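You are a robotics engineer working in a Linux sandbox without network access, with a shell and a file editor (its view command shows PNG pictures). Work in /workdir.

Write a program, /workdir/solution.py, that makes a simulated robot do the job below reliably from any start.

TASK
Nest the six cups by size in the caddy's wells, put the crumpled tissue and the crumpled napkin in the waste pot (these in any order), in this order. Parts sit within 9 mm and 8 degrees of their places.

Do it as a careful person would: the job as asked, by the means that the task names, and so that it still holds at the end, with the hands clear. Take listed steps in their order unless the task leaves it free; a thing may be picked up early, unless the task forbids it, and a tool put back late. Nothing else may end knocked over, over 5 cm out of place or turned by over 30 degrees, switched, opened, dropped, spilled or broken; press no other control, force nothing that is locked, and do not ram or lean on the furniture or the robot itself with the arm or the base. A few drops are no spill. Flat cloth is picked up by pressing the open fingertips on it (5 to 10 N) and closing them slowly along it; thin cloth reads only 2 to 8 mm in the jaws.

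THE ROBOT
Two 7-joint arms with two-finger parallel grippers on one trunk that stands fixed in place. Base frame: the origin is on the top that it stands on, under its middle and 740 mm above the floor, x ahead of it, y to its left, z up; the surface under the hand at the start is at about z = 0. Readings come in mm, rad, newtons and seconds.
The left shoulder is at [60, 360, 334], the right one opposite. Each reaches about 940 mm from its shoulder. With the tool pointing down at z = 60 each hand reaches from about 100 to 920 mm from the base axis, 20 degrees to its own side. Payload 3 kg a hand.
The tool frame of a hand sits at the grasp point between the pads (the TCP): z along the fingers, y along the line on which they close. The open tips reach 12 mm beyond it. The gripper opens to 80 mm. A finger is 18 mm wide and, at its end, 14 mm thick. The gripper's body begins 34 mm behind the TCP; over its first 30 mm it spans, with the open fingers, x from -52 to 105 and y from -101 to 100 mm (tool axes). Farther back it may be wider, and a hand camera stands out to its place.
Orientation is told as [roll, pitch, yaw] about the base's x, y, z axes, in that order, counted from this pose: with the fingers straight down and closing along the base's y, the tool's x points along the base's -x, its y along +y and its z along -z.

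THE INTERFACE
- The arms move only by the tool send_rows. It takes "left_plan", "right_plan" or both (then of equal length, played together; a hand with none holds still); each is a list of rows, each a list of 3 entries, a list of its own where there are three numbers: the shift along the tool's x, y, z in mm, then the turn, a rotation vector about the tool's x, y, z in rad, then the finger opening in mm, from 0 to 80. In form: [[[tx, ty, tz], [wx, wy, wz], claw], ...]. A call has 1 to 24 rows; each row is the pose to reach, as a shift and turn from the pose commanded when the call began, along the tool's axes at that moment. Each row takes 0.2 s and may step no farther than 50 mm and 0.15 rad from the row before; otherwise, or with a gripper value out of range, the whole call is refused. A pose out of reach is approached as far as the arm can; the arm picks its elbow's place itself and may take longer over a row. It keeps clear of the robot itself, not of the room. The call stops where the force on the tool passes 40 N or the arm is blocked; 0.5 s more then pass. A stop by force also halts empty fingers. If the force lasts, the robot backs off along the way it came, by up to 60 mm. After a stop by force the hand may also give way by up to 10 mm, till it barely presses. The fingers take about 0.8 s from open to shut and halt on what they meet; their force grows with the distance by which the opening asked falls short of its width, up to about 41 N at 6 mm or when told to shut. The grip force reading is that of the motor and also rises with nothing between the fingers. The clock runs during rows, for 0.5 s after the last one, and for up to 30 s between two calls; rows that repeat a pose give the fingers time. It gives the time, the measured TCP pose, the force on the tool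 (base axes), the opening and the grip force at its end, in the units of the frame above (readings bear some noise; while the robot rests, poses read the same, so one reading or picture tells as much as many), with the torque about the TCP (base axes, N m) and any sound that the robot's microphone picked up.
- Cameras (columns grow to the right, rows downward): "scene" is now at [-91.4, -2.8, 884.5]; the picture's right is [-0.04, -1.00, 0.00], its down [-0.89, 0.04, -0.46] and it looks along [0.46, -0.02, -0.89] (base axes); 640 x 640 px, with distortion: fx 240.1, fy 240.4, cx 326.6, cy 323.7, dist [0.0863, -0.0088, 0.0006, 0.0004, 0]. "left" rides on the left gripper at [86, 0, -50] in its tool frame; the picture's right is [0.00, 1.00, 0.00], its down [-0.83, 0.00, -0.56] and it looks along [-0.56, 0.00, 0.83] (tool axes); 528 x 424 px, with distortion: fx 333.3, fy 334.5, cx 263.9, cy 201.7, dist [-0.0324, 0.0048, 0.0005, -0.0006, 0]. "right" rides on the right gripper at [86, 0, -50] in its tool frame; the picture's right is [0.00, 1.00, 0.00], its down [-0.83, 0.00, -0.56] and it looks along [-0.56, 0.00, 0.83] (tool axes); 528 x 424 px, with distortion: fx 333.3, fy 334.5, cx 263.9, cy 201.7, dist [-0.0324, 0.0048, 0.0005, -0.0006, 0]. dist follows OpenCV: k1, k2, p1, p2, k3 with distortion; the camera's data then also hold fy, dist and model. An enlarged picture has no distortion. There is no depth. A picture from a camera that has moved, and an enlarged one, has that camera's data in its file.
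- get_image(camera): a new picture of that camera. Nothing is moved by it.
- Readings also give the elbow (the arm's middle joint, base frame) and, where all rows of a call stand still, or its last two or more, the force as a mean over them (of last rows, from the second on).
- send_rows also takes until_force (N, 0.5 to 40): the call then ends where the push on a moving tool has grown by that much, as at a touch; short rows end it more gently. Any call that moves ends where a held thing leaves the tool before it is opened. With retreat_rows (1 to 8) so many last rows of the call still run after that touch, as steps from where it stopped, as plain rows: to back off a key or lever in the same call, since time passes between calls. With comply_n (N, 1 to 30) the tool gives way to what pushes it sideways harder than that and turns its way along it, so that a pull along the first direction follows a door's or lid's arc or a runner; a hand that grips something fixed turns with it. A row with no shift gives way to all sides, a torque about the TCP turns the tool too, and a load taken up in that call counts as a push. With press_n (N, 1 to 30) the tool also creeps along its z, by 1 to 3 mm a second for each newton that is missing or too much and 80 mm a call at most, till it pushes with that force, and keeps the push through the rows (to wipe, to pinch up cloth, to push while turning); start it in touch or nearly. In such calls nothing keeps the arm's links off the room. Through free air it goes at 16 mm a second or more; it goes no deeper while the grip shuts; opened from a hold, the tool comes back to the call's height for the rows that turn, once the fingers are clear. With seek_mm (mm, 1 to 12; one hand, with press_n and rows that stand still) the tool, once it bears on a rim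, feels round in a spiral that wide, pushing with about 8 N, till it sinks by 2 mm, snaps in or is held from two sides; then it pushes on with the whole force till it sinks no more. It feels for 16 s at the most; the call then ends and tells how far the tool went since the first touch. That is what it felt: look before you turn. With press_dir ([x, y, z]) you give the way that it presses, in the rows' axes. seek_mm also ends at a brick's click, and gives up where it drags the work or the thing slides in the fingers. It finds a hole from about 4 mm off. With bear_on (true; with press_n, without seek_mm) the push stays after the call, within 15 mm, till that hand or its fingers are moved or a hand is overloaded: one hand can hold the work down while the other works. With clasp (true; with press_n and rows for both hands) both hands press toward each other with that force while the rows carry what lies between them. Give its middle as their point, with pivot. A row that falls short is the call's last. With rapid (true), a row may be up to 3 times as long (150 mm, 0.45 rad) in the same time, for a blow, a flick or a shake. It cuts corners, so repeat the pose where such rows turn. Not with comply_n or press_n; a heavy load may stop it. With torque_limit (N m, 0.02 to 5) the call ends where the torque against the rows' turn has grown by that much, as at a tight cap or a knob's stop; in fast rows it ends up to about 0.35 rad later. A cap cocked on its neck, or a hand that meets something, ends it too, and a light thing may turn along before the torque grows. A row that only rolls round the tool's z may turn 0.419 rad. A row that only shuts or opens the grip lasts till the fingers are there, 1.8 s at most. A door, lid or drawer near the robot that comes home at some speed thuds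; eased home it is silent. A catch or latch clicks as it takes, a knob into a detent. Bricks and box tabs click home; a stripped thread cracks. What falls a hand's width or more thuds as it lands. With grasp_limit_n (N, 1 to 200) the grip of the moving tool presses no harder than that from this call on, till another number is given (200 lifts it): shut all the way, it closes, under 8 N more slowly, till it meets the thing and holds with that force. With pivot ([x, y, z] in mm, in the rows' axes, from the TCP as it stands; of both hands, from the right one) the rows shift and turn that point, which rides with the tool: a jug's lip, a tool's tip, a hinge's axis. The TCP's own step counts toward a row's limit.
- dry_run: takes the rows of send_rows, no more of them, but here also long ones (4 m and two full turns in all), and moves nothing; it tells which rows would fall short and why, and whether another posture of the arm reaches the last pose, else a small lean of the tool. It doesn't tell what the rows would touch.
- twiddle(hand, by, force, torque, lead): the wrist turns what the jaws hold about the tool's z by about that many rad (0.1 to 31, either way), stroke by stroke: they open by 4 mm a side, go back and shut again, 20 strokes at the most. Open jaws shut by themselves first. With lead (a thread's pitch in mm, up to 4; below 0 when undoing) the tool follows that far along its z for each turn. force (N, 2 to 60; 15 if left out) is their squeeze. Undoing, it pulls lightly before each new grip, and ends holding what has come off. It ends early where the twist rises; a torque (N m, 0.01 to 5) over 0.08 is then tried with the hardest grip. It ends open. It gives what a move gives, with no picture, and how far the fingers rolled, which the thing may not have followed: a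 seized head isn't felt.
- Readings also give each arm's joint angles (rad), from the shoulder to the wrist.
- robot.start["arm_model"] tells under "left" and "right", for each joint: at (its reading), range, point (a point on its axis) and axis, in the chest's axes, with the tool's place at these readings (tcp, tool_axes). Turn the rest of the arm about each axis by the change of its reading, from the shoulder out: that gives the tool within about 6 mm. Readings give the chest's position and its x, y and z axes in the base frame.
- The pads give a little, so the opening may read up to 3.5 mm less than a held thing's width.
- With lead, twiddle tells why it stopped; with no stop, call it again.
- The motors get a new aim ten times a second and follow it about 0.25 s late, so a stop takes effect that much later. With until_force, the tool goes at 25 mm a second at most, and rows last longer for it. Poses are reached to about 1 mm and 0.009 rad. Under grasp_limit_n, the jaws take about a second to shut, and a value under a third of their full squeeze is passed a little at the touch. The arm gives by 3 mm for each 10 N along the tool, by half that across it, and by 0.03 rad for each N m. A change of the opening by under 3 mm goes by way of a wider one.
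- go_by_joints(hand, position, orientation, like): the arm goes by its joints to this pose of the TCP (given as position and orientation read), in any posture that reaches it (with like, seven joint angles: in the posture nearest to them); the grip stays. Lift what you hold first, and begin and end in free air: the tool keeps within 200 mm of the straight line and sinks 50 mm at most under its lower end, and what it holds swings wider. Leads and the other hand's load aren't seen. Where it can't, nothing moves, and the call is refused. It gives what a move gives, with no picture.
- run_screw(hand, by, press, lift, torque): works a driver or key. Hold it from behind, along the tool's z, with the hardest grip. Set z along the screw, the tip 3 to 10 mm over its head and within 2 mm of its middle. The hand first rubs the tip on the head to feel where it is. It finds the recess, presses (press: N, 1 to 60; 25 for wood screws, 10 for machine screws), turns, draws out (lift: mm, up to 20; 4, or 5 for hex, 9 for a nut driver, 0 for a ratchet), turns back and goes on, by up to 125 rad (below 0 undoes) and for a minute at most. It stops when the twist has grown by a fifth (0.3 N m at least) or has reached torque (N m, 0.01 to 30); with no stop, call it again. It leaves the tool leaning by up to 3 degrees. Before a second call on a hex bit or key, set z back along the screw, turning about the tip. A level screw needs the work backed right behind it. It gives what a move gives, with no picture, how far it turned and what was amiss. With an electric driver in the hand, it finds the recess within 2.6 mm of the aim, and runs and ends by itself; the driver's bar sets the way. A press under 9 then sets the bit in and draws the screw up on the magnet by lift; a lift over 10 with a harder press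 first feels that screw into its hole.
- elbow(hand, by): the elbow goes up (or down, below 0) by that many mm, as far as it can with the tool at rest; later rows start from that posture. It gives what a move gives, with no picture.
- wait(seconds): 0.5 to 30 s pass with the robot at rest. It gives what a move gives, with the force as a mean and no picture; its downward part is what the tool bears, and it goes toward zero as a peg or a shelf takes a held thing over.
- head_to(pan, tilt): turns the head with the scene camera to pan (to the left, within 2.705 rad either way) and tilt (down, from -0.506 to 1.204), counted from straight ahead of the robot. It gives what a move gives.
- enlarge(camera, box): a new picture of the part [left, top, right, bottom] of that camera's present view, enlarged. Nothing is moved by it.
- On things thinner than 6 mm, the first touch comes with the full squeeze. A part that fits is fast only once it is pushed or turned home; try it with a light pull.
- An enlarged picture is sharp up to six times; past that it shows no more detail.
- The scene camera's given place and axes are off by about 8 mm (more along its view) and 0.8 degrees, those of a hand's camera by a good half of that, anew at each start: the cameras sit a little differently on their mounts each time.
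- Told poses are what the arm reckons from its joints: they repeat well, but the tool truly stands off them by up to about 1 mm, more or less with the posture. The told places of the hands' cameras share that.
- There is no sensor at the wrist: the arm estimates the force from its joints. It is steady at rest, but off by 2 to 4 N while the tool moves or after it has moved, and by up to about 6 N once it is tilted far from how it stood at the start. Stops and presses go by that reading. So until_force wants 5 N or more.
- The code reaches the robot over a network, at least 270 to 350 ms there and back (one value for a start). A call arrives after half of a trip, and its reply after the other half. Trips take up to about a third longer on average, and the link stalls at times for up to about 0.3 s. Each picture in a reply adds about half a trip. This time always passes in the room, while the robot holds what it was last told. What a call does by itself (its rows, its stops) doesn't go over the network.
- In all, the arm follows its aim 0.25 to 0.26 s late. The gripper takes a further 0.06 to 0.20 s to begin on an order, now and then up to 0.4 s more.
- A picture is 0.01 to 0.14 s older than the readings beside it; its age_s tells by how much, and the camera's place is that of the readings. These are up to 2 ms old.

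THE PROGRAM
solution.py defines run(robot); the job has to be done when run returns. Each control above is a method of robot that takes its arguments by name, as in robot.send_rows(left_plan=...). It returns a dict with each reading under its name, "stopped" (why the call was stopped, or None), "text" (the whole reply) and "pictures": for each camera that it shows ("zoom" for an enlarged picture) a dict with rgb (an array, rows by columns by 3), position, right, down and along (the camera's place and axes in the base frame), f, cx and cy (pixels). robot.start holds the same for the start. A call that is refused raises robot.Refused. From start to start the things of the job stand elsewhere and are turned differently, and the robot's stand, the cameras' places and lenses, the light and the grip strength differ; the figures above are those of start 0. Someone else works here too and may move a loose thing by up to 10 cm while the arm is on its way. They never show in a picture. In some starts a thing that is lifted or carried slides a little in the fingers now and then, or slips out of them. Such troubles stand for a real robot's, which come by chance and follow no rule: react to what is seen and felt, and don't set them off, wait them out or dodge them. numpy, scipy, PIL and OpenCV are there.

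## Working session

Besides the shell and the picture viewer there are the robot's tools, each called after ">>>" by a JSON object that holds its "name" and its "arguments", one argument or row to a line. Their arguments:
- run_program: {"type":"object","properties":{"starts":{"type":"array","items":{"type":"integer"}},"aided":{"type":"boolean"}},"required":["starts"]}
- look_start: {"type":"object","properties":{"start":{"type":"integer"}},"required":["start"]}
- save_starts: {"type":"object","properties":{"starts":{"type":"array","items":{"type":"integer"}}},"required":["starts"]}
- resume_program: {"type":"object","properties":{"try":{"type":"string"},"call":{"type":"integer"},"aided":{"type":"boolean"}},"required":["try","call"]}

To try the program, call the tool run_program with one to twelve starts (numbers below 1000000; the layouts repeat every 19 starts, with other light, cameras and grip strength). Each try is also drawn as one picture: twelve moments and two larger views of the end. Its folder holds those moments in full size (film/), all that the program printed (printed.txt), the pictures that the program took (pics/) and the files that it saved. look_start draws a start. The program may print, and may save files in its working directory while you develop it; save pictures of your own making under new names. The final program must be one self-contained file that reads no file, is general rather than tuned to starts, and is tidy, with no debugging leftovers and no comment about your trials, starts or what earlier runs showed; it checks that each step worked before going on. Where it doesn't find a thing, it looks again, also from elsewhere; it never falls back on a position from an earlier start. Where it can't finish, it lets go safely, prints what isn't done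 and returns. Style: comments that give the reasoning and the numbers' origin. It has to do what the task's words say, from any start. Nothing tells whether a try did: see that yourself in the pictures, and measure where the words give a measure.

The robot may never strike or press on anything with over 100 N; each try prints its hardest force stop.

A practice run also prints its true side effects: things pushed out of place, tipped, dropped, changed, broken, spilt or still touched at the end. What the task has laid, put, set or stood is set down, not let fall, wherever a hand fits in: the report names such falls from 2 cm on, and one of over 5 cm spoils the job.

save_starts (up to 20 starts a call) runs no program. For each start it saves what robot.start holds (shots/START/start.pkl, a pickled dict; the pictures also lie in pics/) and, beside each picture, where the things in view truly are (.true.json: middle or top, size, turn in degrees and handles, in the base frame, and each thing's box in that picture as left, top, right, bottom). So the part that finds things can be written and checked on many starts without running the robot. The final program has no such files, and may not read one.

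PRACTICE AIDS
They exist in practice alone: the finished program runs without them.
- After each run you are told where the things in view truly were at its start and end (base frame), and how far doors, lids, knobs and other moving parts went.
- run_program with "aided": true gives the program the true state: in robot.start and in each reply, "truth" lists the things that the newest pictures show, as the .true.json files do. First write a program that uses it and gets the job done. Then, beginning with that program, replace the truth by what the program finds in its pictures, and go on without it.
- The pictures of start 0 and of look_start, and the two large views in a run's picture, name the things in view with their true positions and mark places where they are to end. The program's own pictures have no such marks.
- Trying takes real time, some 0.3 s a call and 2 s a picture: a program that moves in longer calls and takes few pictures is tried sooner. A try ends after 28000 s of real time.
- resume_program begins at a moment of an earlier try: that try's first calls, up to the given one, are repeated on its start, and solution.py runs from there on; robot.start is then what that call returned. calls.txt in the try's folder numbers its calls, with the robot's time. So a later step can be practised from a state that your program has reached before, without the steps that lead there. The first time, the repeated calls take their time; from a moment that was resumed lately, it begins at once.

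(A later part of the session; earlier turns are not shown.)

View /workdir/m.png

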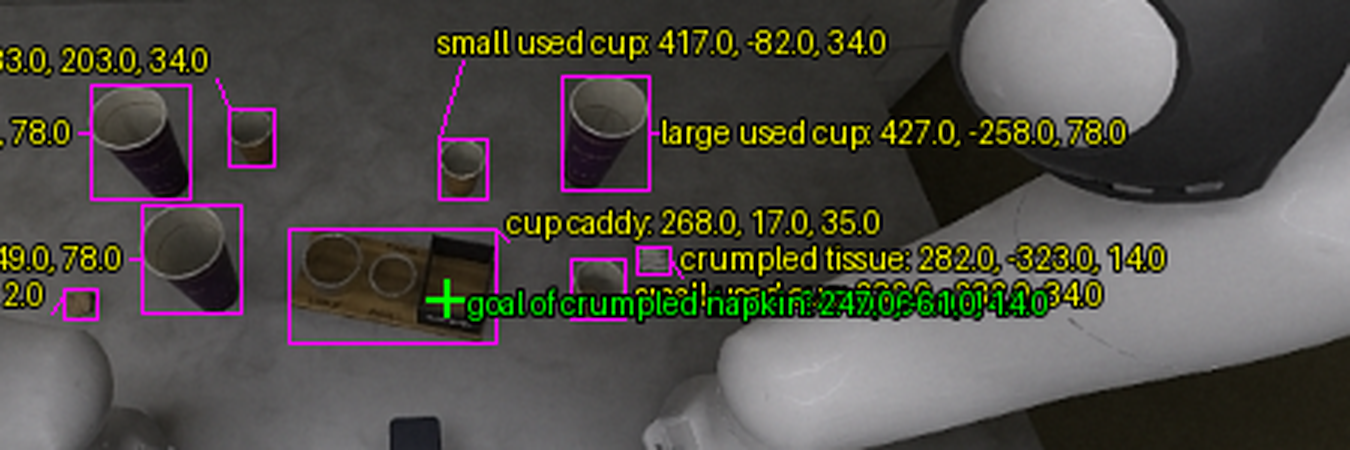

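```bash
cd /workdir; wc -l src/*.py; cat src/a_head.py src/b_things.py
```

```text
   25 src/a_head.py
  115 src/b_things.py
  348 src/c_view.py
  265 src/d_arm.py
  147 src/e_room.py
  577 src/f_job.py
    1 src/lay.py
   60 src/z_dev.py
 1538 total
"""Nest the six cups by size in the caddy's wells, then put the two paper wads in its waste pot.

Each thing is handled in one round: survey the table with the head camera, choose an arm and hand
poses that are clear and in reach, look again with the hand camera from close by, pick, carry, set
down by touch, and check the result in a picture.

A large cup (93 mm) is wider than the jaws (80 mm), and a finger outside a cup would land on the
rim of the cup below it. So cups are held from inside, on the backs of the spread fingers.
The small cups go first, because the large stack would leave the hand no room over the small well.

Lengths are in mm and angles in rad, in the base frame unless noted.
"""
import math
import re
from contextlib import suppress
from dataclasses import dataclass, replace
from functools import cached_property
from itertools import chain, islice, product

import cv2
import numpy as np
from scipy.ndimage import binary_fill_holes, gaussian_filter1d
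from scipy.optimize import least_squares
from scipy.spatial.transform import Rotation


# ---------------------------------------------------------------------------------------------
# The things. Their sizes are measured in pictures; their places are found anew each time.
# ---------------------------------------------------------------------------------------------


@dataclass(frozen=True)
class Kind:
    name: str
    count: int
    height: float   # of a cup: to the middle of its rim's 3 mm bead
    radius: float   # of a cup: that of the bead's middle
    free: float   # finger gap for coming and going, with 8 mm or more to spare all round


@dataclass(frozen=True)
class CupSize(Kind):
    depth: float   # TCP under the rim when taking hold with upright fingers
    foot: float   # radius of the bottom
    pitch: float   # from rim to rim in a nested stack
    touch: float   # finger gap at which the fingers' backs meet the wall
    well_u: float   # its well's place along the caddy
    well_radius: float
    well_height: float

    def grip_height(self, lean):
        """The TCP's height over the foot of a held cup. The fingers' slanted part would tilt the cup if it
        bore on the rim, so it is kept 3 above; it begins 6 behind the TCP, and its edge dips as the hand leans."""
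        return self.height - np.clip(3 - 10 * abs(lean[1]), 0, self.depth)


SMALL = CupSize("small cup", 3, 67.0, 28.85, free=4.0, depth=1.0, foot=21.0, pitch=9.0, touch=23.0,
                well_u=0.0, well_radius=27.7, well_height=36.4)
LARGE = CupSize("large cup", 3, 154.0, 44.55, free=24.0, depth=3.0, foot=28.5, pitch=13.0, touch=55.0,
                well_u=-79.0, well_radius=35.85, well_height=48.4)
WAD = Kind("paper wad", 2, 26.0, 20.0, free=62.0)   # the tissue and the napkin are handled alike
ORDER = (SMALL, LARGE, WAD)
SAME = 25.0   # sightings nearer than this are of one thing, as the smallest is 35 wide

# The caddy's frame: u along the board toward the pot, v across, the origin in the board's middle.
BOARD, BOARD_TOP = (125.0, 56.0), 14.0   # half length and half width; the floor of wells and pot
POT, POT_U, POT_TOP, POT_WALL = (40.0, 49.5), 81.0, 69.0, 4.5   # outer half sizes
TABLE = (np.array([40.0, -580.0]), np.array([760.0, 580.0]))   # the part that the arms can serve
MIDDLE = np.array([450.0, 0.0])   # both arms reach it with ease
UP = np.array([0.0, 0.0, 1.0])


class Setback(Exception):
    """A step didn't work out. The table is then surveyed again and the round begins anew."""


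def wrap(angle):
    return (angle + np.pi) % (2 * np.pi) - np.pi


def turn_z(angle):
    c, s = np.cos(angle), np.sin(angle)
    return np.array([[c, -s, 0], [s, c, 0], [0, 0, 1.0]])


def unit(angle):
    return np.stack([np.cos(angle), np.sin(angle)], -1)


def around(count):
    return unit(np.arange(count) * 2 * np.pi / count)


def lifted(xy, z):
    xy = np.asarray(xy, float)
    return np.concatenate([xy, np.broadcast_to(z, xy.shape[:-1])[..., None]], -1)


def apart(a, b):
    """The distance between two places, seen from above."""
    return float(np.hypot(a[0] - b[0], a[1] - b[1]))


def box_distance(local, half):
    """The distance to a box about the origin, below 0 inside it."""
    over = abs(local) - half
    return np.linalg.norm(np.maximum(over, 0), axis=-1) + np.minimum(over.max(-1), 0)


def cone(foot, foot_radius, rim, rim_radius):
    """Points round both ends of an upright cup."""
    flat = lifted(around(24), 0.0)
    return np.concatenate([foot + foot_radius * flat, rim + rim_radius * flat])


@dataclass(eq=False)
class Thing:
    kind: Kind
    at: np.ndarray
    outline: np.ndarray = None   # of a wad, seen from above

    def width(self, heading):
        return float(np.ptp(self.outline @ unit(heading)))


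@dataclass
class Caddy:
    at: np.ndarray
    yaw: float

    def place(self, u, v=0.0):
        return self.at + u * unit(self.yaw) + v * unit(self.yaw + np.pi / 2)

    def local(self, xy):
        return (xy - self.at) @ turn_z(self.yaw)[:2, :2]

    def corners(self, u, half, *heights):
        return np.array([[*self.place(u + a * half[0], b * half[1]), z]
                         for a in (-1, 1) for b in (-1, 1) for z in heights])
```

```bash
cd /workdir; cat src/d_arm.py
```

```text
# ---------------------------------------------------------------------------------------------
# Moving the arms
# ---------------------------------------------------------------------------------------------

DOWN = np.diag([-1.0, 1.0, -1.0])   # tool axes at orientation [0, 0, 0]
SIDE = {"left": 1.0, "right": -1.0}
CAMERA_PLACE = np.array([86.0, 0.0, -50.0])   # in the tool frame
CAMERA_SLANT = 0.595   # the hand camera's axis off the tool's z, toward the fingers
WRIST_BACK, WRIST_OFFSET = 207.0, 88.0   # from the arm model: TCP to wrist axis, and its side step
TOUCH = 7.0   # N; the force reading is off by up to 4 N while the tool moves


@dataclass(eq=False)
class Pose:
    """A TCP pose: fingers down, leaned, then turned by yaw (not wrapped, which keeps the wrist's
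    winding). The lean turns with the hand, so a held cup stays upright while only yaw changes."""
    at: np.ndarray
    yaw: float
    lean: np.ndarray

    @cached_property
    def axes(self):
        return turn_z(self.yaw) @ Rotation.from_rotvec(self.lean).as_matrix() @ DOWN

    def moved(self, at):
        return Pose(np.array(at, float), self.yaw, self.lean)

    def at_height(self, z):
        return self.moved(lifted(self.at[:2], z))

    def toward(self, other, share):
        return Pose(self.at + share * (other.at - self.at), self.yaw + share * (other.yaw - self.yaw),
                    self.lean + share * (other.lean - self.lean))

    def to_base(self, points):
        return self.at + points @ self.axes.T

    def to_tool(self, points):
        return (points - self.at) @ self.axes


def pitched(angle):
    """The lean that keeps the jaws' line level; above 0 it raises the camera's side of the hand."""
    return np.array([0.0, angle, 0.0])


class Arm:
    def __init__(self, robot, name):
        self.robot, self.name, self.side = robot, name, SIDE[name]
        self.chest = np.array(robot.start["chest position"])
        self.model = robot.start["arm_model"][name]
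        self.shoulder = self.chest + self.model["point"][0]
        self.reply = robot.start
        self.opening = 80.0
        self.aim = self.goal = self.measured(0.0)   # where it is told to be, and where it was last sent
        self.facing = None   # set while it is parked

    def reading(self, what):
        return np.array(self.reply[f"{self.name}_{what}"])

    @property
    def gap(self):
        return float(self.reading("finger_gap"))

    @property
    def holding(self):
        """Whether something keeps the fingers from the gap that they were told."""
        return abs(self.gap - self.opening) > 1

    @property
    def slipped(self):
        """Whether the last call ended because the held thing got away."""
        return "left the tool" in (self.reply["stopped"] or "")

    def measured(self, near_yaw=None):
        near_yaw = self.aim.yaw if near_yaw is None else near_yaw
        turn = Rotation.from_euler("xyz", self.reading("orientation"))
        _, _, z, w = turn.as_quat()
        yaw = near_yaw + wrap(2 * np.arctan2(z, w) - near_yaw)
        return Pose(self.reading("position"), yaw, Rotation.from_matrix(turn_z(-yaw) @ turn.as_matrix()).as_rotvec())

    def forward(self, joints):
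        """The TCP and the tool's axes at these joint angles."""
        turn, shift = np.eye(3), self.chest
        for angle, at, point, axis in zip(joints, self.model["at"], self.model["point"], self.model["axis"]):
            place = turn @ point + shift
            turn = turn @ Rotation.from_rotvec((angle - at) * np.array(axis)).as_matrix()
            shift = place - turn @ point
        return turn @ self.model["tcp"] + shift, turn @ np.array(self.model["tool_axes"]).T

    def bearing(self, at):
        return float(np.arctan2(at[1] - self.shoulder[1], at[0] - self.shoulder[0]))

    def wound(self, at, yaw):
        """The same yaw, wound into the last joint's range, whose middle is 45 degrees inward."""
        middle = self.bearing(at) - self.side * np.pi / 4
        return middle + wrap(yaw - middle)

    def wrist(self, pose):
        """Where the wrist's joint is when it lies toward the shoulder, as it does in easy postures."""
        axis = pose.axes[:, 2]
        back = pose.at - WRIST_BACK * axis
        inward = np.cross(axis, np.cross(self.shoulder - back, axis))
        return back + WRIST_OFFSET * inward / np.linalg.norm(inward)

    def housing(self, pose):
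        """The middles of balls that hold the wrist's housing, which stands out 130 on the arm's inner
        side. The arm may swing it round the tool's axis, and by far the most when it is folded tight."""
        axis, wrist = pose.axes[:, 2], self.wrist(pose)
        back = pose.at - WRIST_BACK * axis
        inner = np.cross(wrist - back, axis) * self.side * 80 / WRIST_OFFSET
        swing = np.interp(np.linalg.norm(wrist - self.shoulder), (280, 400), (1.1, 0.6))
        turns = Rotation.from_rotvec(np.linspace(-swing, swing, 7)[:, None] * axis)
        return back + np.vstack([turns.apply(wrist - back), turns.apply(wrist - back + inner)])

    def strain(self, pose):
        """A rough cost of a pose for this arm, infinite where it is plainly out of reach.
        It only ranks candidates; dry_run has the last word."""
        wrist = self.wrist(pose)
        span = np.linalg.norm(wrist - self.shoulder)
        twist = abs(pose.yaw - self.bearing(pose.at) + self.side * np.pi / 4)
        # The elbow's range lets shoulder and wrist be 213 to 719 apart, and the arm gains some 25 more
        # at the near end by swinging the wrist aside. The last joint turns 2.86 either way.
        if not 175 < span < 712 or twist > 2.75:
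            return np.inf
        # Unless the hand leans outward, that swing may bring the wrist's housing up against the arm's own foot.
        jams = span < 213 and self.side * (self.bearing(wrist) - self.bearing(pose.at)) < 0.02
        return (max(0, 290 - span) / 25 + max(0, 195 - span) / 3 + 2 * jams
                + max(0, span - 640) / 25 + max(0, twist - 1.6) ** 2)

    def rows(self, poses):
        rows, turn = [], np.zeros(3)
        for pose in poses:
            short = Rotation.from_matrix(self.aim.axes.T @ pose.axes).as_rotvec()
            # Past half a turn, the same pose has to be told the long way round to follow on smoothly.
            long = short * (1 - 2 * np.pi / max(np.linalg.norm(short), 1e-9))
            turn = min(short, long, key=lambda way: np.linalg.norm(way - turn))
            rows.append([self.aim.to_tool(pose.at).tolist(), turn.tolist(), self.opening])
        return rows

    def between(self, start, goal, share):
        """A pose on the straight way, pushed outward where that would cut in toward the shoulder."""
        pose = start.toward(goal, share)
        least = min(330.0, apart(start.at, self.shoulder), apart(goal.at, self.shoulder))
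        pose.at[:2] += (pose.at - self.shoulder)[:2] * max(0.0, least / apart(pose.at, self.shoulder) - 1)
        return pose

    def first_miss(self, *goals):
        """The index of the first of these poses that the arm can't follow from where it is, else None."""
        poses, owners, last = [], [], self.aim
        for index, goal in enumerate(goals):
            count = 1 + int(max(apart(goal.at, last.at) / 200, abs(goal.yaw - last.yaw) / 1.4))
            poses += [self.between(last, goal, (i + 1) / count) for i in range(count)]
            owners += [index] * count
            last = goal
        try:
            text = self.robot.dry_run(**{f"{self.name}_plan": self.rows(poses)})["text"]
        except self.robot.Refused as why:
            LOG('dry refused %s' % why)  #DEV
            return len(goals) - 1
        if "fall short" in text: LOG('dry %s of %d: %s' % (self.name, len(poses), text[:230]), 2)  #DEV
        short = re.search(r"fall short\D*(\d+)", text)
        return owners[int(short[1]) - 1] if short else None

    def send(self, poses, **options):
        """Play one call's rows. True if the tool got to the last of them."""
        self.facing = None
        try:
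            self.reply = self.robot.send_rows(**{f"{self.name}_plan": self.rows(poses)}, **options)
        except self.robot.Refused as refusal:
            raise Setback(f"a move of the {self.name} arm was refused ({refusal})")
        goal, now = poses[-1], self.measured(poses[-1].yaw)
        arrived = (not self.reply["stopped"] and np.linalg.norm(now.at - goal.at) < 6
                   and abs(now.yaw - goal.yaw) + np.linalg.norm(now.lean - goal.lean) < 0.06)
        CHECK_SWING(self, now)  #DEV
        if not arrived: LOG('short %s goal %s now %s: %s' % (self.name, goal.at.round(1), now.at.round(1), self.reply["stopped"]))  #DEV
        # Rows count from the commanded pose, which is not reported. After a stop it is the measured
        # one; otherwise half of the difference is taken over, so that no offset can build up.
        self.aim = goal.toward(now, 0.5) if arrived else self.measured((self.aim.yaw + goal.yaw) / 2)
        return arrived

    def attempt(self, goal, step=45.0, **options):
        """Move to a pose, easing in and out. True if it got there without a stop."""
        start, self.goal = self.aim, goal
        turn = abs(goal.yaw - start.yaw) + np.linalg.norm(goal.lean - start.lean)
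        way = np.array([self.between(start, goal, share).at for share in np.linspace(0, 1, 21)])
        length = 20 * np.linalg.norm(np.diff(way, axis=0), axis=1).max()
        count = int(max(length, turn / 0.003) / step) + 1   # a row may go 50 mm and 0.15 rad
        calls = math.ceil(count / 22)   # a call takes 24 rows, two of them for easing
        paces = [0.4] + [1.0] * math.ceil(count / calls) + [0.4] if count > 1 else [1.0]
        shares = np.cumsum(paces * calls).reshape(calls, -1) / (calls * sum(paces))
        return all(self.send([self.between(start, goal, share) for share in part], **options) for part in shares)

    def go(self, goal, step=45.0, **options):
        if not self.attempt(goal, step, **options):
            raise Setback(f"the {self.name} arm stopped short ({self.reply['stopped'] or 'out of reach'})")

    def rise(self, z):
        if self.aim.at[2] < z - 1:
            self.attempt(self.aim.at_height(z), step=30.0)

    def carry(self, goal, step=35.0):
        self.go(goal, step)
        if not self.holding:
            raise Setback(f"the {self.name} hand has lost what it held")

    def lower(self, goal):
        """Move over a pose, then down to it, stopping at a touch. Returns how far it stopped short."""
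        self.go(goal.at_height(self.aim.at[2]), step=25.0)
        self.attempt(goal, step=20.0, until_force=TOUCH)
        return self.measured().at[2] - goal.at[2]

    def press(self, force):
        """Push straight down for 2 s from where the tool touches. Then take the load off, or the arm,
        which gives by 0.3 mm a newton, would spring down once the fingers let go."""
        self.send([self.aim] * 10, press_n=force, press_dir=self.aim.to_tool(self.aim.at - UP).tolist())
        rest = self.measured()
        LOG('under load z %.1f force %s' % (rest.at[2], self.reading("force")))  #DEV
        self.aim = rest.at_height(rest.at[2] - 0.3 * self.reading("force")[2])
        self.attempt(rest)

    def fingers(self, opening, **options):
        self.opening = float(np.clip(opening, 0, 80))
        aim = self.aim
        if self.send([aim], **options):
            self.aim = aim

    def park(self, facing=None):
        """Stand the upper arm upright, with the hand high and swung outward: clear of the head
        camera's view and of the other arm. Joints 1 and 3 then share an axis, so the shoulder's
        wide housing can be turned to show its slim side toward the heading `facing`."""
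        outward = self.side * 0.55
        facing = outward if facing is None else float(np.clip(facing, -1.5, 1.5))
        if self.facing is not None and abs(facing - self.facing) < 0.15:
            return
        # The last joint differs with the facing, as a move to the very same pose is skipped.
        joints = [-self.side * facing, 0.0, -self.side * (outward - facing), 1.55, 0.0, 1.59, 0.5 * facing]
        at, axes = self.forward(joints)
        if self.facing is None:
            # Most of the way goes in a straight line: by joints the hand would swing out as far as the wall.
            self.rise(250.0)   # the large stack is 196 high
            self.attempt(Pose(at - 60 * UP, outward, pitched(0.0)))
        with suppress(self.robot.Refused):
            self.reply = self.robot.go_by_joints(
                hand=self.name, position=at.tolist(), like=joints,
                orientation=Rotation.from_matrix(axes @ DOWN).as_euler("xyz").tolist())
            self.aim = self.measured(outward)
        if apart(self.aim.at, at) > 20: LOG('park failed %s' % self.name)  #DEV
        self.facing = facing if apart(self.aim.at, at) < 20 else None

    def viewpoint(self, target, yaw, slant, height):
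        """The pose at that height from which the hand camera sees target, slant off the vertical."""
        pose = Pose(np.zeros(3), self.wound(target, yaw), pitched(CAMERA_SLANT - slant))
        camera = pose.to_base(CAMERA_PLACE)
        reach = (height + camera[2]) * np.tan(slant - 0.06)   # a little farther from the fingers
        return pose.moved(lifted(target - camera[:2] - reach * unit(yaw), height))

    def hide_fingers(self, view):
        """Leave them out of a picture, with a margin: 21 wide, 15 thick at the tip and 27 at the hand's body."""
        for side in (-1, 1):
            view.hide(self.measured().to_base(np.array([[x, side * (self.gap / 2 + y), z] for x in (-13, 13)
                                                        for y, z in ((-2, 15), (17, 15), (-2, -34), (32, -34))])))
        return view
```

```bash
cd /workdir; cat src/e_room.py
```

```text
# ---------------------------------------------------------------------------------------------
# What stands where, and the room that it leaves for a hand
# ---------------------------------------------------------------------------------------------


def block(xs, ys, zs):
    """Points that fill a box, at most 15 mm apart."""
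    sides = [np.linspace(a, b, int((b - a) / 15) + 2) for a, b in (xs, ys, zs)]
    return np.stack(np.meshgrid(*sides), -1).reshape(-1, 3)


def column_distance(points, columns):
    """From each point to the nearest of some upright cylinders (x, y, radius, top), below 0 inside."""
    x, y, radius, top = np.array(columns, float).T
    beside, above = np.hypot(points[:, :1] - x, points[:, 1:2] - y) - radius, points[:, 2:] - top
    return (np.hypot(np.maximum(beside, 0), np.maximum(above, 0)) + np.minimum(np.maximum(beside, above), 0)).min(1)


# The hand without its fingers, in the tool frame: as told, and measured where nothing was told.
HAND = np.concatenate([
    block((-31, 31), (-103, 103), (-110, -33)),   # the gripper's body
    block((-55, -40), (-18, 18), (-86, -44)),   # the box on its back
    block((40, 113), (-17, 17), (-89, -47)),   # the camera on its stalk
    lifted(95 * around(24), -112.0),   # the arm's last link, whichever way its bulge points
    lifted(60 * around(12), -200.0)])
HOUSING_RADIUS = 58.0
OPEN_FINGERS = np.array([[x, side * (WAD.free / 2 + y), z] for side in (-1, 1) for x in (-10, 10)
                         for y, z in ((0, 12), (15, 12), (15, -6), (27, -24))])


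class Room:
    def __init__(self, arms):
        self.arms = arms
        # As columns: the camera's post with its clamp, and each arm's plate and upright links.
        self.own = [(0, 0, 30, 900), (0, 0, 55, 80), (55, 0, 40, 40)] + [
            (*arm.shoulder[:2], radius, top) for arm in arms for radius, top in ((105, 30), (80, 150), (65, 650))]
        self.caddy = None
        self.loose = []   # the things on the table
        self.done = dict.fromkeys(ORDER, 0)   # how many are in the caddy

    def things(self, kind):
        return [thing for thing in self.loose if thing.kind is kind]

    def missing(self, kind):
        return kind.count - self.done[kind] - len(self.things(kind))

    def seat(self, size):
        """The height of the next cup's foot."""
        return BOARD_TOP + self.done[size] * size.pitch

    def mouth(self, size):
        """The radius and height of the ring that the next cup enters: the well's or the top cup's."""
        if self.done[size]:
            return size.radius, self.seat(size) - size.pitch + size.height
        return size.well_radius, size.well_height

    def columns(self, skip=None):
        """The loose things and the two stacks."""
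        found = [(*thing.at, thing.kind.radius + 2, thing.kind.height + 2) for thing in self.loose if thing is not skip]
        for size in (SMALL, LARGE):
            radius, top = self.mouth(size)
            found.append((*self.caddy.place(size.well_u), radius + 2, top + 2))
        return found

    def tallest(self):
        return max(top for *_, top in self.columns() + [(POT_TOP,)])

    def distance(self, points, skip=None):
        """From each point to the nearest thing or the wall."""
        local = lifted(self.caddy.local(points[:, :2]), points[:, 2])
        # The wall is at least 730 ahead, and well behind the farthest thing.
        wall = max([720.0] + [thing.at[0] + 115 for thing in self.loose])
        return np.min([column_distance(points, self.columns(skip)), wall - points[:, 0],
                       box_distance(local, (*BOARD, BOARD_TOP)),
                       box_distance(local - [POT_U, 0, 0], (*POT, POT_TOP))], axis=0)

    def clearance(self, arm, pose, skip=None, shape=HAND):
        """Everything stands on the table, so what is clear at a pose is clear straight above it too."""
        points = pose.to_base(shape)
        gaps = self.distance(np.vstack([points, arm.housing(pose)]), skip)
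        return min(gaps[:len(points)].min(), gaps[len(points):].min() - HOUSING_RADIUS, points[:len(HAND), 2].min())

    def cost(self, arm, pose, travel, skip=None, shape=HAND):
        """How awkward it is to come down to a pose from the travel height; infinite under 6 mm of room."""
        strain = max(arm.strain(pose), arm.strain(pose.at_height(travel)))
        room = self.clearance(arm, pose, skip, shape) if strain < np.inf else 0
        if room < 6:
            return np.inf
        # The arm keeps clear of the robot by itself, but near it a refusal is likely: it holds the
        # wrist and the last link about 210 off the other arm's upright axis.
        own = column_distance(np.vstack([pose.to_base(HAND), arm.wrist(pose)]), self.own)
        own = min(own[:-1].min(), own[-1] - 75)
        across = min(apart(point, other.shoulder) for other in self.arms if other is not arm
                     for point in (arm.wrist(pose), pose.at - 112 * pose.axes[:, 2]))
        leaning = 6 * pose.lean @ pose.lean - 5 * min(0, pose.lean[1]) + 30 * max(0, pose.lean[1] - 0.55)
        return strain + leaning + (max(0, 30 - room) / 9) ** 2 + max(0, 30 - own) / 8 + (max(0, 255 - across) / 14) ** 2

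    def in_sight(self, view, thing):
        """Whether the picture has to show a thing that is there: framed, and with nothing in the way."""
        top = lifted(thing.at + thing.kind.radius * around(8), thing.kind.height)
        rays = top + np.linspace(0.02, 0.9, 40)[:, None, None] * (view.position - top)
        rays = rays[rays[..., 0] > 60]   # the head camera looks past its own post
        return (view.shown(top) == 1 and (self.distance(rays, thing) > 0).all()
                and (column_distance(rays, self.own) > 0).all()
                and all((np.linalg.norm(rays - arm.shoulder, axis=1) > 175).all() for arm in self.arms))

    def note(self, view, kind, seen):
        """Take over what a picture shows of a kind, and keep what it couldn't have shown.
        From afar the tissue is easily missed, so a wad is kept in any case."""
        unseen = [old for old in self.things(kind) if all(apart(old.at, new.at) > 30 for new in seen)
                  and (kind is WAD or not self.in_sight(view, old))]
        wanted = kind.count - self.done[kind]
        if len(seen) + len(unseen) > wanted:   # one has been moved: most likely the nearest
            unseen.sort(key=lambda old: -min((apart(old.at, new.at) for new in seen), default=0))
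        self.loose = [thing for thing in self.loose if thing.kind is not kind] + (seen + unseen)[:wanted]

    def take_stock(self, view, low, high):
        """Find the loose things in a picture, the tall ones first, as they hide what is behind them.
        Returns the cups' rims. What was found is left out of the picture from then on."""
        view.hide(self.caddy.corners(0, np.add(BOARD, 4), 0, BOARD_TOP))
        view.hide(self.caddy.corners(POT_U, np.add(POT, 4), 0, POT_TOP + 2))
        for size in (SMALL, LARGE):
            (radius, top), well = self.mouth(size), self.caddy.place(size.well_u)
            view.hide(cone(lifted(well, BOARD_TOP), size.well_radius + 4, lifted(well, top + 2), radius + 6))
        rims = []
        for size in (LARGE, SMALL):
            found = find_rings(view, size.radius, size.height, low, high)
            self.note(view, size, [Thing(size, ring.at) for ring in found])
            rims += found
            for cup in self.things(size):
                view.hide(cone(lifted(cup.at, 0), size.foot + 4, lifted(cup.at, size.height + 1), size.radius + 4))
        # The seams on the robot's shoulders and the bolts on its plates look creased too.
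        for arm in self.arms:
            view.hide(cone(arm.shoulder - 60 * UP, 80.0, arm.shoulder + 60 * UP, 80.0))
        self.note(view, WAD, [wad for wad in find_wads(view, low, high)
                              if all(apart(wad.at, column) > column[2] + 15 for column in self.own)])
        return rims

    def free_spots(self, thing):
        """Places where a thing could stand with room for a hand, the nearest to the table's middle first."""
        spots = grid([280, -400], [601, 401], 40.0).reshape(-1, 2)
        rooms = np.minimum(self.distance(lifted(spots, 5.0), thing), column_distance(lifted(spots, 5.0), self.own))
        spots = [spot for spot in spots[rooms > thing.kind.radius + 45] if apart(spot, thing.at) > 100
                 and all(apart(spot, other.at) > 150 for other in self.loose if other is not thing)]
        return sorted(spots, key=lambda spot: apart(spot, MIDDLE))
```

```bash
cd /workdir; sed -n 1,300p src/f_job.py
```

```text
# ---------------------------------------------------------------------------------------------
# The job
# ---------------------------------------------------------------------------------------------

YAWS = np.arange(24) * np.pi / 12
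# Leaning the camera's side down by more than 0.2 would show it a held cup's rim edge on.
CUP_LEANS = np.array([pitched(angle) for angle in (0.0, 0.15, 0.3, -0.18)])
STEEP_LEANS = np.array([pitched(angle) for angle in (0.43, 0.55, 0.65)])   # too poor a hold and view for nesting
WAD_LEANS = np.array([pitched(angle) for angle in (0.0, 0.15, 0.3, 0.45, 0.6, 0.75, -0.15, -0.3, -0.45)])
POT_LEANS = np.array([[roll, pitch, 0] for roll in (0.0, 0.12, -0.12) for pitch in (0.0, 0.1, 0.2, 0.3, 0.4)])
SPREAD = 3.5   # the gap asked beyond the touch: presses with about 20 N and leaves the cup round
WAD_GRIP_N = 15.0   # holds a wad without flattening it
SEATING_N = 30.0   # the most that press_n allows; it brings a large cup that binds about 1 mm deeper
DRY_RUNS = 24   # for one plan
ROUNDS, PATIENCE = 40, 7   # rounds in all, and failed ones in a row, before giving up


@dataclass
class Plan:
    cost: float
    arm: Arm
    thing: Thing
    pick: Pose
    place: Pose
    travel: float   # the TCP's height on the way
    spot: np.ndarray   # where on the table the thing is to go; None for the caddy


@dataclass
class Hold:
    """How a cup hangs on the fingers."""
    size: CupSize
    hang: float   # from the TCP down to its foot
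    rim: float   # from its foot up to where the camera sees its rim, up to 4 mm off; None if unseen


class Job:
    def __init__(self, robot):
        self.robot = robot
        self.arms = [Arm(robot, name) for name in SIDE]
        self.room = Room(self.arms)
        self.mounts = {camera: np.zeros(6) for camera in ("scene", *SIDE)}
        self.mishaps = []   # each arm and pose at which a move has failed since the last good round
        self.doubt = False   # whether the stacks have to be counted afresh

    # ----- Looking -----

    def head_view(self):
        """The table in two enlargements; the plain picture has only 4 mm a pixel there."""
        whole = View("scene", self.robot.start["pictures"]["scene"])
        corners = whole.project(np.array(list(product(*zip(*TABLE), (0, 100)))))
        (left, top), (right, bottom) = corners.min(0), corners.max(0)
        side = (right - left) / 2 + 4   # two squares that overlap a little
        y = int((top + bottom - side) / 2)
        tiles = [self.robot.enlarge(camera="scene", box=[x, y, x + int(side), y + int(side)])
                 for x in (int(left), int(right - side))]
        return View("scene", joined(*(tile["pictures"]["zoom"] for tile in tiles))).mounted(self.mounts["scene"])

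    def picture(self, arm):
        picture = self.robot.get_image(camera=arm.name)["pictures"][arm.name]
        return View(arm.name, picture).mounted(self.mounts[arm.name])

    def hand_view(self, arm):
        return arm.hide_fingers(self.picture(arm))

    def look_from(self, arm, target, yaw, slant, height):
        """A picture of target from about that direction; None if the arm can't get there."""
        for other in self.arms:
            if other is not arm:
                other.park()
        arm.rise(self.room.tallest() + 50)
        height = max(height, self.room.tallest() + 55)
        for turn in (0.0, 0.45, -0.45, 0.9, -0.9):
            pose = arm.viewpoint(target, yaw + turn, slant, height)
            if arm.strain(pose) < 4 and self.room.clearance(arm, pose) > 30 and arm.first_miss(pose) is None:
                arm.opening = 80.0
                arm.go(pose)
                return self.hand_view(arm)

    def search_views(self, arm, height):
        """Pictures from above of this arm's half of the table, first of what its shoulder hides."""
        for x, y, turn in ((250, 380, -1.6), (520, 300, -0.6), (220, 130, 0.0), (560, 30, 0.0), (300, 450, 1.2)):
            target = np.array([x, arm.side * y], float)
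            view = self.look_from(arm, target, arm.bearing(target) + arm.side * turn, 0.25, height)
            if view:
                yield view

    def find_caddy(self):
        """Park the arms and find the caddy; returns the picture that shows it."""
        for _ in range(2):
            for arm in self.arms:
                arm.park()
            view = self.head_view()
            caddy = find_caddy(view)
            if caddy:
                self.room.caddy = caddy
                return view
        raise Setback("the caddy is not to be seen")

    def well_rings(self, view, caddy):
        rings = [trace_ring(view, caddy.place(size.well_u), size.well_radius, size.well_height, 6.0, 0.5)
                 for size in (SMALL, LARGE)]
        return [ring for ring in rings if ring]

    def calibrate(self):
        """Correct the three cameras' mounts: a foot has only 5 mm of play in its well. Each hand looks
        at the wells from three sides, heights and slants, and at the cups on its half of the table."""
        room = self.room
        view = self.find_caddy()
        rings = self.well_rings(view, room.caddy) + room.take_stock(view, *TABLE)
        for arm in self.arms:
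            for turn, slant, height in ((-1.7, 0.15, 230.0), (-0.5, 0.5, 225.0), (0.9, 0.25, 300.0)):
                at = room.caddy.at
                view = self.look_from(arm, at, arm.bearing(at) + arm.side * turn, slant, height)
                caddy = view and find_caddy(view, room.caddy)
                if caddy:
                    room.caddy = caddy
                    rings += self.well_rings(view, caddy) + room.take_stock(view, *TABLE)
            for view in islice(self.search_views(arm, 360.0), 2):
                rings += room.take_stock(view, *TABLE)
        self.mounts, misfit = fit_mounts(rings)
        LOG('calibrated %d rings misfit %.2f %s' % (len(rings), misfit, [(c, sum(r.view.camera == c for r in rings)) for c in self.mounts]))  #DEV
        _pk.dump(self.mounts, open('mounts.pkl', 'wb'))  #DEV
        if misfit > 1.5 or any(sum(ring.view.camera == camera for ring in rings) < 4 for camera in self.mounts):
            raise Setback("the cameras don't agree yet")

    def recount(self):
        """Count both stacks afresh from above: a cup that is missed may have dropped into its place."""
        room = self.room
        for size in (SMALL, LARGE):
            well = room.caddy.place(size.well_u)
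            for arm in sorted(self.arms, key=lambda arm: abs(apart(well, arm.shoulder) - 450)):
                view = self.look_from(arm, well, arm.bearing(well), 0.15, room.mouth(size)[1] + 100)
                count = count_stack(view, size, well) if view else 0
                LOG('recount %s %d' % (size.name, count))  #DEV
                if count or (view and not room.done[size]):
                    room.done[size] = count
                    break
            else:
                raise Setback(f"the stack of {size.name}s is not to be seen")
        self.doubt = False

    def survey(self, kinds):
        """Bring the places up to date. What the head camera misses of these kinds, the hands search for."""
        room = self.room
        room.take_stock(self.find_caddy(), *TABLE)
        if self.doubt:
            self.recount()
            room.take_stock(self.find_caddy(), *TABLE)
        views = chain.from_iterable(self.search_views(arm, height) for height in (360.0, 260.0) for arm in self.arms)
        while any(room.missing(kind) for kind in kinds):
            view = next(views, None)
            if view is None:
                self.doubt = True
                break
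            LOG('searching')  #DEV
            room.take_stock(view, *TABLE)
        for arm in self.arms:
            arm.park()
        CHECK_ROOM(self.room)  #DEV

    # ----- Planning -----

    def travel_height(self, kind):
        """High enough for what hangs under the hand to pass 22 mm over everything."""
        return max(250.0, self.room.tallest() + kind.height + 22)

    def rated(self, arm, at, yaws, leans, travel, **how):
        """The usable poses at a place, each with its cost."""
        poses = [Pose(at, arm.wound(at, yaw), lean) for yaw in yaws for lean in leans]
        costs = [self.room.cost(arm, pose, travel, **how) for pose in poses]
        return {pose: cost for pose, cost in zip(poses, costs) if cost < np.inf}

    def picks(self, arm, thing, leans, travel):
        """The usable poses for taking hold of a thing. For a cup, one lean is given at a time."""
        kind = thing.kind
        if kind is not WAD:
            return self.rated(arm, lifted(thing.at, kind.grip_height(leans[0])), YAWS, leans, travel, skip=thing)
        picks, shape = {}, np.vstack([HAND, OPEN_FINGERS])
        for lean in leans:
            # The deeper the grip, the farther a wad can slide in it. So the fingertips, which reach
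            # 12 beyond the TCP and are 18 wide, come down to 2.5 over the table.
            at = lifted(thing.at, 2.5 + 12 * np.cos(lean[1]) + 9 * np.sin(abs(lean[1])))
            picks |= self.rated(arm, at, YAWS, [lean], travel, skip=thing, shape=shape)
        # The narrower the grip, the deeper the fingers can go into the pot. They will lean by 0.2 or 0.3 there.
        return {pose: cost + (thing.width(pose.yaw + np.pi / 2) - 35) / 4 + 4 * max(0, 0.15 - pose.lean[1])
                for pose, cost in picks.items()}

    def pot_places(self, arm, travel):
        """The jaws only fit along the pot's long side, and the stacks beside it want the hand leaned away.
        The first wad goes to the far wall, the second as near to the other one as the hand gets.
        With the camera over the stacks, the hand leans as for a pick, and the pot is in full view.
        The other way round it would tip the wad, which then rolls to the middle, under the next one."""
        u, lowest = ((15.0, 48.0), (-12.0, 57.0))[self.room.done[WAD]]
        at, yaw, places = self.room.caddy.place(POT_U + u), self.room.caddy.yaw, {}
        for z, turn in product((lowest, lowest + 5, 70.0), (0, 1)):
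            rated = self.rated(arm, lifted(at, z), [yaw + turn * np.pi], (-1) ** turn * POT_LEANS, travel)
            places |= {pose: cost + (z - lowest) / 2.5 + 15 * abs(pose.lean[0]) + 5 * turn
                       for pose, cost in rated.items()}
        return places

    def places(self, arm, thing, leans, travel, spot=None):
        """The usable poses for setting a thing down on a spot of the table, else in the caddy."""
        room, kind = self.room, thing.kind
        if spot is not None:
            return self.picks(arm, replace(thing, at=spot), leans, travel)
        if kind is WAD:
            return self.pot_places(arm, travel)
        at = lifted(room.caddy.place(kind.well_u), room.seat(kind) + kind.grip_height(leans[0]))
        return self.rated(arm, at, YAWS, leans, travel, skip=thing)

    def plan(self, things, arms, spot=None):
        """The easiest way to move one of these things that an arm can really follow, or None.
        A cup has to keep its lean from pick to place."""
        options = []
        for arm, thing in product(arms, things):
            travel = self.travel_height(thing.kind)
            cup_leans = CUP_LEANS if spot is None else np.vstack([CUP_LEANS, STEEP_LEANS])
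            for leans in [WAD_LEANS] if thing.kind is WAD else cup_leans[:, None]:
                picks = self.picks(arm, thing, leans, travel)
                options.append((arm, thing, travel, picks, picks and self.places(arm, thing, leans, travel, spot)))
        return self.choose(options, spot)

    def first_miss(self, plan):
        """Park the other arm, and dry-run a plan: the pick or place that the arm can't follow, else None."""
        arm, (idle,) = plan.arm, set(self.arms) - {plan.arm}
        nearest = min(plan.pick.at, plan.place.at, key=lambda at: apart(at, idle.shoulder))
        idle.park(idle.bearing(nearest) if apart(nearest, idle.shoulder) < 300 else None)
        # The other arm halts a real move some 10 mm sooner than a dry run, so poses are tried nearer to it.
        # A plan from the parked pose needs 5 mm more, to leave room for mending it on the way.
        margin = 15.0 if arm.facing is None else 20.0
        pick, place = (pose.moved(pose.at - lifted(margin * unit(idle.bearing(pose.at)), 0.0))
                       if apart(pose.at, idle.shoulder) < 400 else pose for pose in (plan.pick, plan.place))
        over_pick, over_place = pick.at_height(plan.travel), place.at_height(plan.travel)
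        miss = arm.first_miss(over_pick, pick, over_pick, over_place, place)
        return None if miss is None else plan.pick if miss < 3 else plan.place

    def choose(self, options, spot):
        """Try the best pairs of pick and place in dry runs. A pose that is refused or has failed also counts
        against that arm's other poses there, most against the like ones, so that unlike ways get their turn."""
        def shun(arm, bad):
            for poses in (poses for option in options if option[0] is arm for poses in option[3:]):
                poses.pop(bad, None)
                for pose in poses:
                    unlike = np.append((pose.lean - bad.lean) / 0.1, pose.yaw - bad.yaw)
                    poses[pose] += (0.8 + 3 * np.exp(-unlike @ unlike)) * (apart(pose.at, bad.at) < SAME)

        for mishap in self.mishaps:
            shun(*mishap)
        for _ in range(DRY_RUNS):
            plans = [Plan(picks[pick] + places[place] + 0.1 * abs(pick.yaw - place.yaw)
                          + apart(pick.at, arm.shoulder) / 1000, arm, thing, pick, place, travel, spot)
                     for arm, thing, travel, picks, places in options
                     for pick, place in product(sorted(picks, key=picks.get)[:8], sorted(places, key=places.get)[:8])]
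            if not plans:
                return None
            plan = min(plans, key=lambda plan: plan.cost)
            refused = self.first_miss(plan)
            if refused is None:
                LOG('plan %s %s at %s cost %.1f pick yaw %.2f lean %.2f room %.0f place yaw %.2f lean %s z %.0f room %.0f refusals %d spot %s' % (plan.arm.name, plan.thing.kind.name, plan.thing.at.round(), plan.cost, plan.pick.yaw, plan.pick.lean[1], self.room.clearance(plan.arm, plan.pick, plan.thing), plan.place.yaw, plan.place.lean[:2].round(2), plan.place.at[2], self.room.clearance(plan.arm, plan.place, plan.thing), _, spot))  #DEV
                return plan
            shun(plan.arm, refused)

    def onward(self, plan, spot):
        """With the thing in hand: rise, and mend the plan to end on a spot of the table, else in the caddy."""
        arm = plan.arm
        arm.rise(plan.travel)
        leans = WAD_LEANS if plan.thing.kind is WAD else [plan.pick.lean]
        places = self.places(arm, plan.thing, leans, plan.travel, spot)
        onward = self.choose([(arm, plan.thing, plan.travel, {arm.aim: 0.0}, places)], spot)
        if onward is None:
            raise Setback(f"the {arm.name} arm has no clear way to set the {plan.thing.kind.name} down")
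        return replace(plan, place=onward.place, spot=spot)

    def make_way(self, things):
        """A plan that makes one of these things easier to take to the caddy, or None: set aside a large
        cup that crowds it or its well, or else set the thing itself down where both arms reach it."""
        for thing in things:
            ends = [thing.at, self.room.caddy.place(SMALL.well_u)]
            crowding = [cup for cup in self.room.things(LARGE)
                        if thing.kind is SMALL and min(apart(cup.at, end) for end in ends) < 160]
            for mover in crowding + [thing] * (apart(thing.at, MIDDLE) > 130):
                for spot in self.room.free_spots(mover)[:6:2]:
                    plan = self.plan([mover], self.arms, spot)
                    if plan:
                        return plan

    # ----- Taking hold -----

    def confirm(self, arm, thing, neighbours=False):
        """Look for a thing where it was. Someone may have moved it, or a neighbour, meanwhile."""
        view, room = self.hand_view(arm), self.room
        room.loose.remove(thing)
        again = find_again(view, thing)
        if neighbours:
            room.take_stock(view, thing.at - 160, thing.at + 160)
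        for new in room.things(thing.kind):
            if apart(new.at, thing.at) < SAME:
                CHECK_THING(new)  #DEV
```

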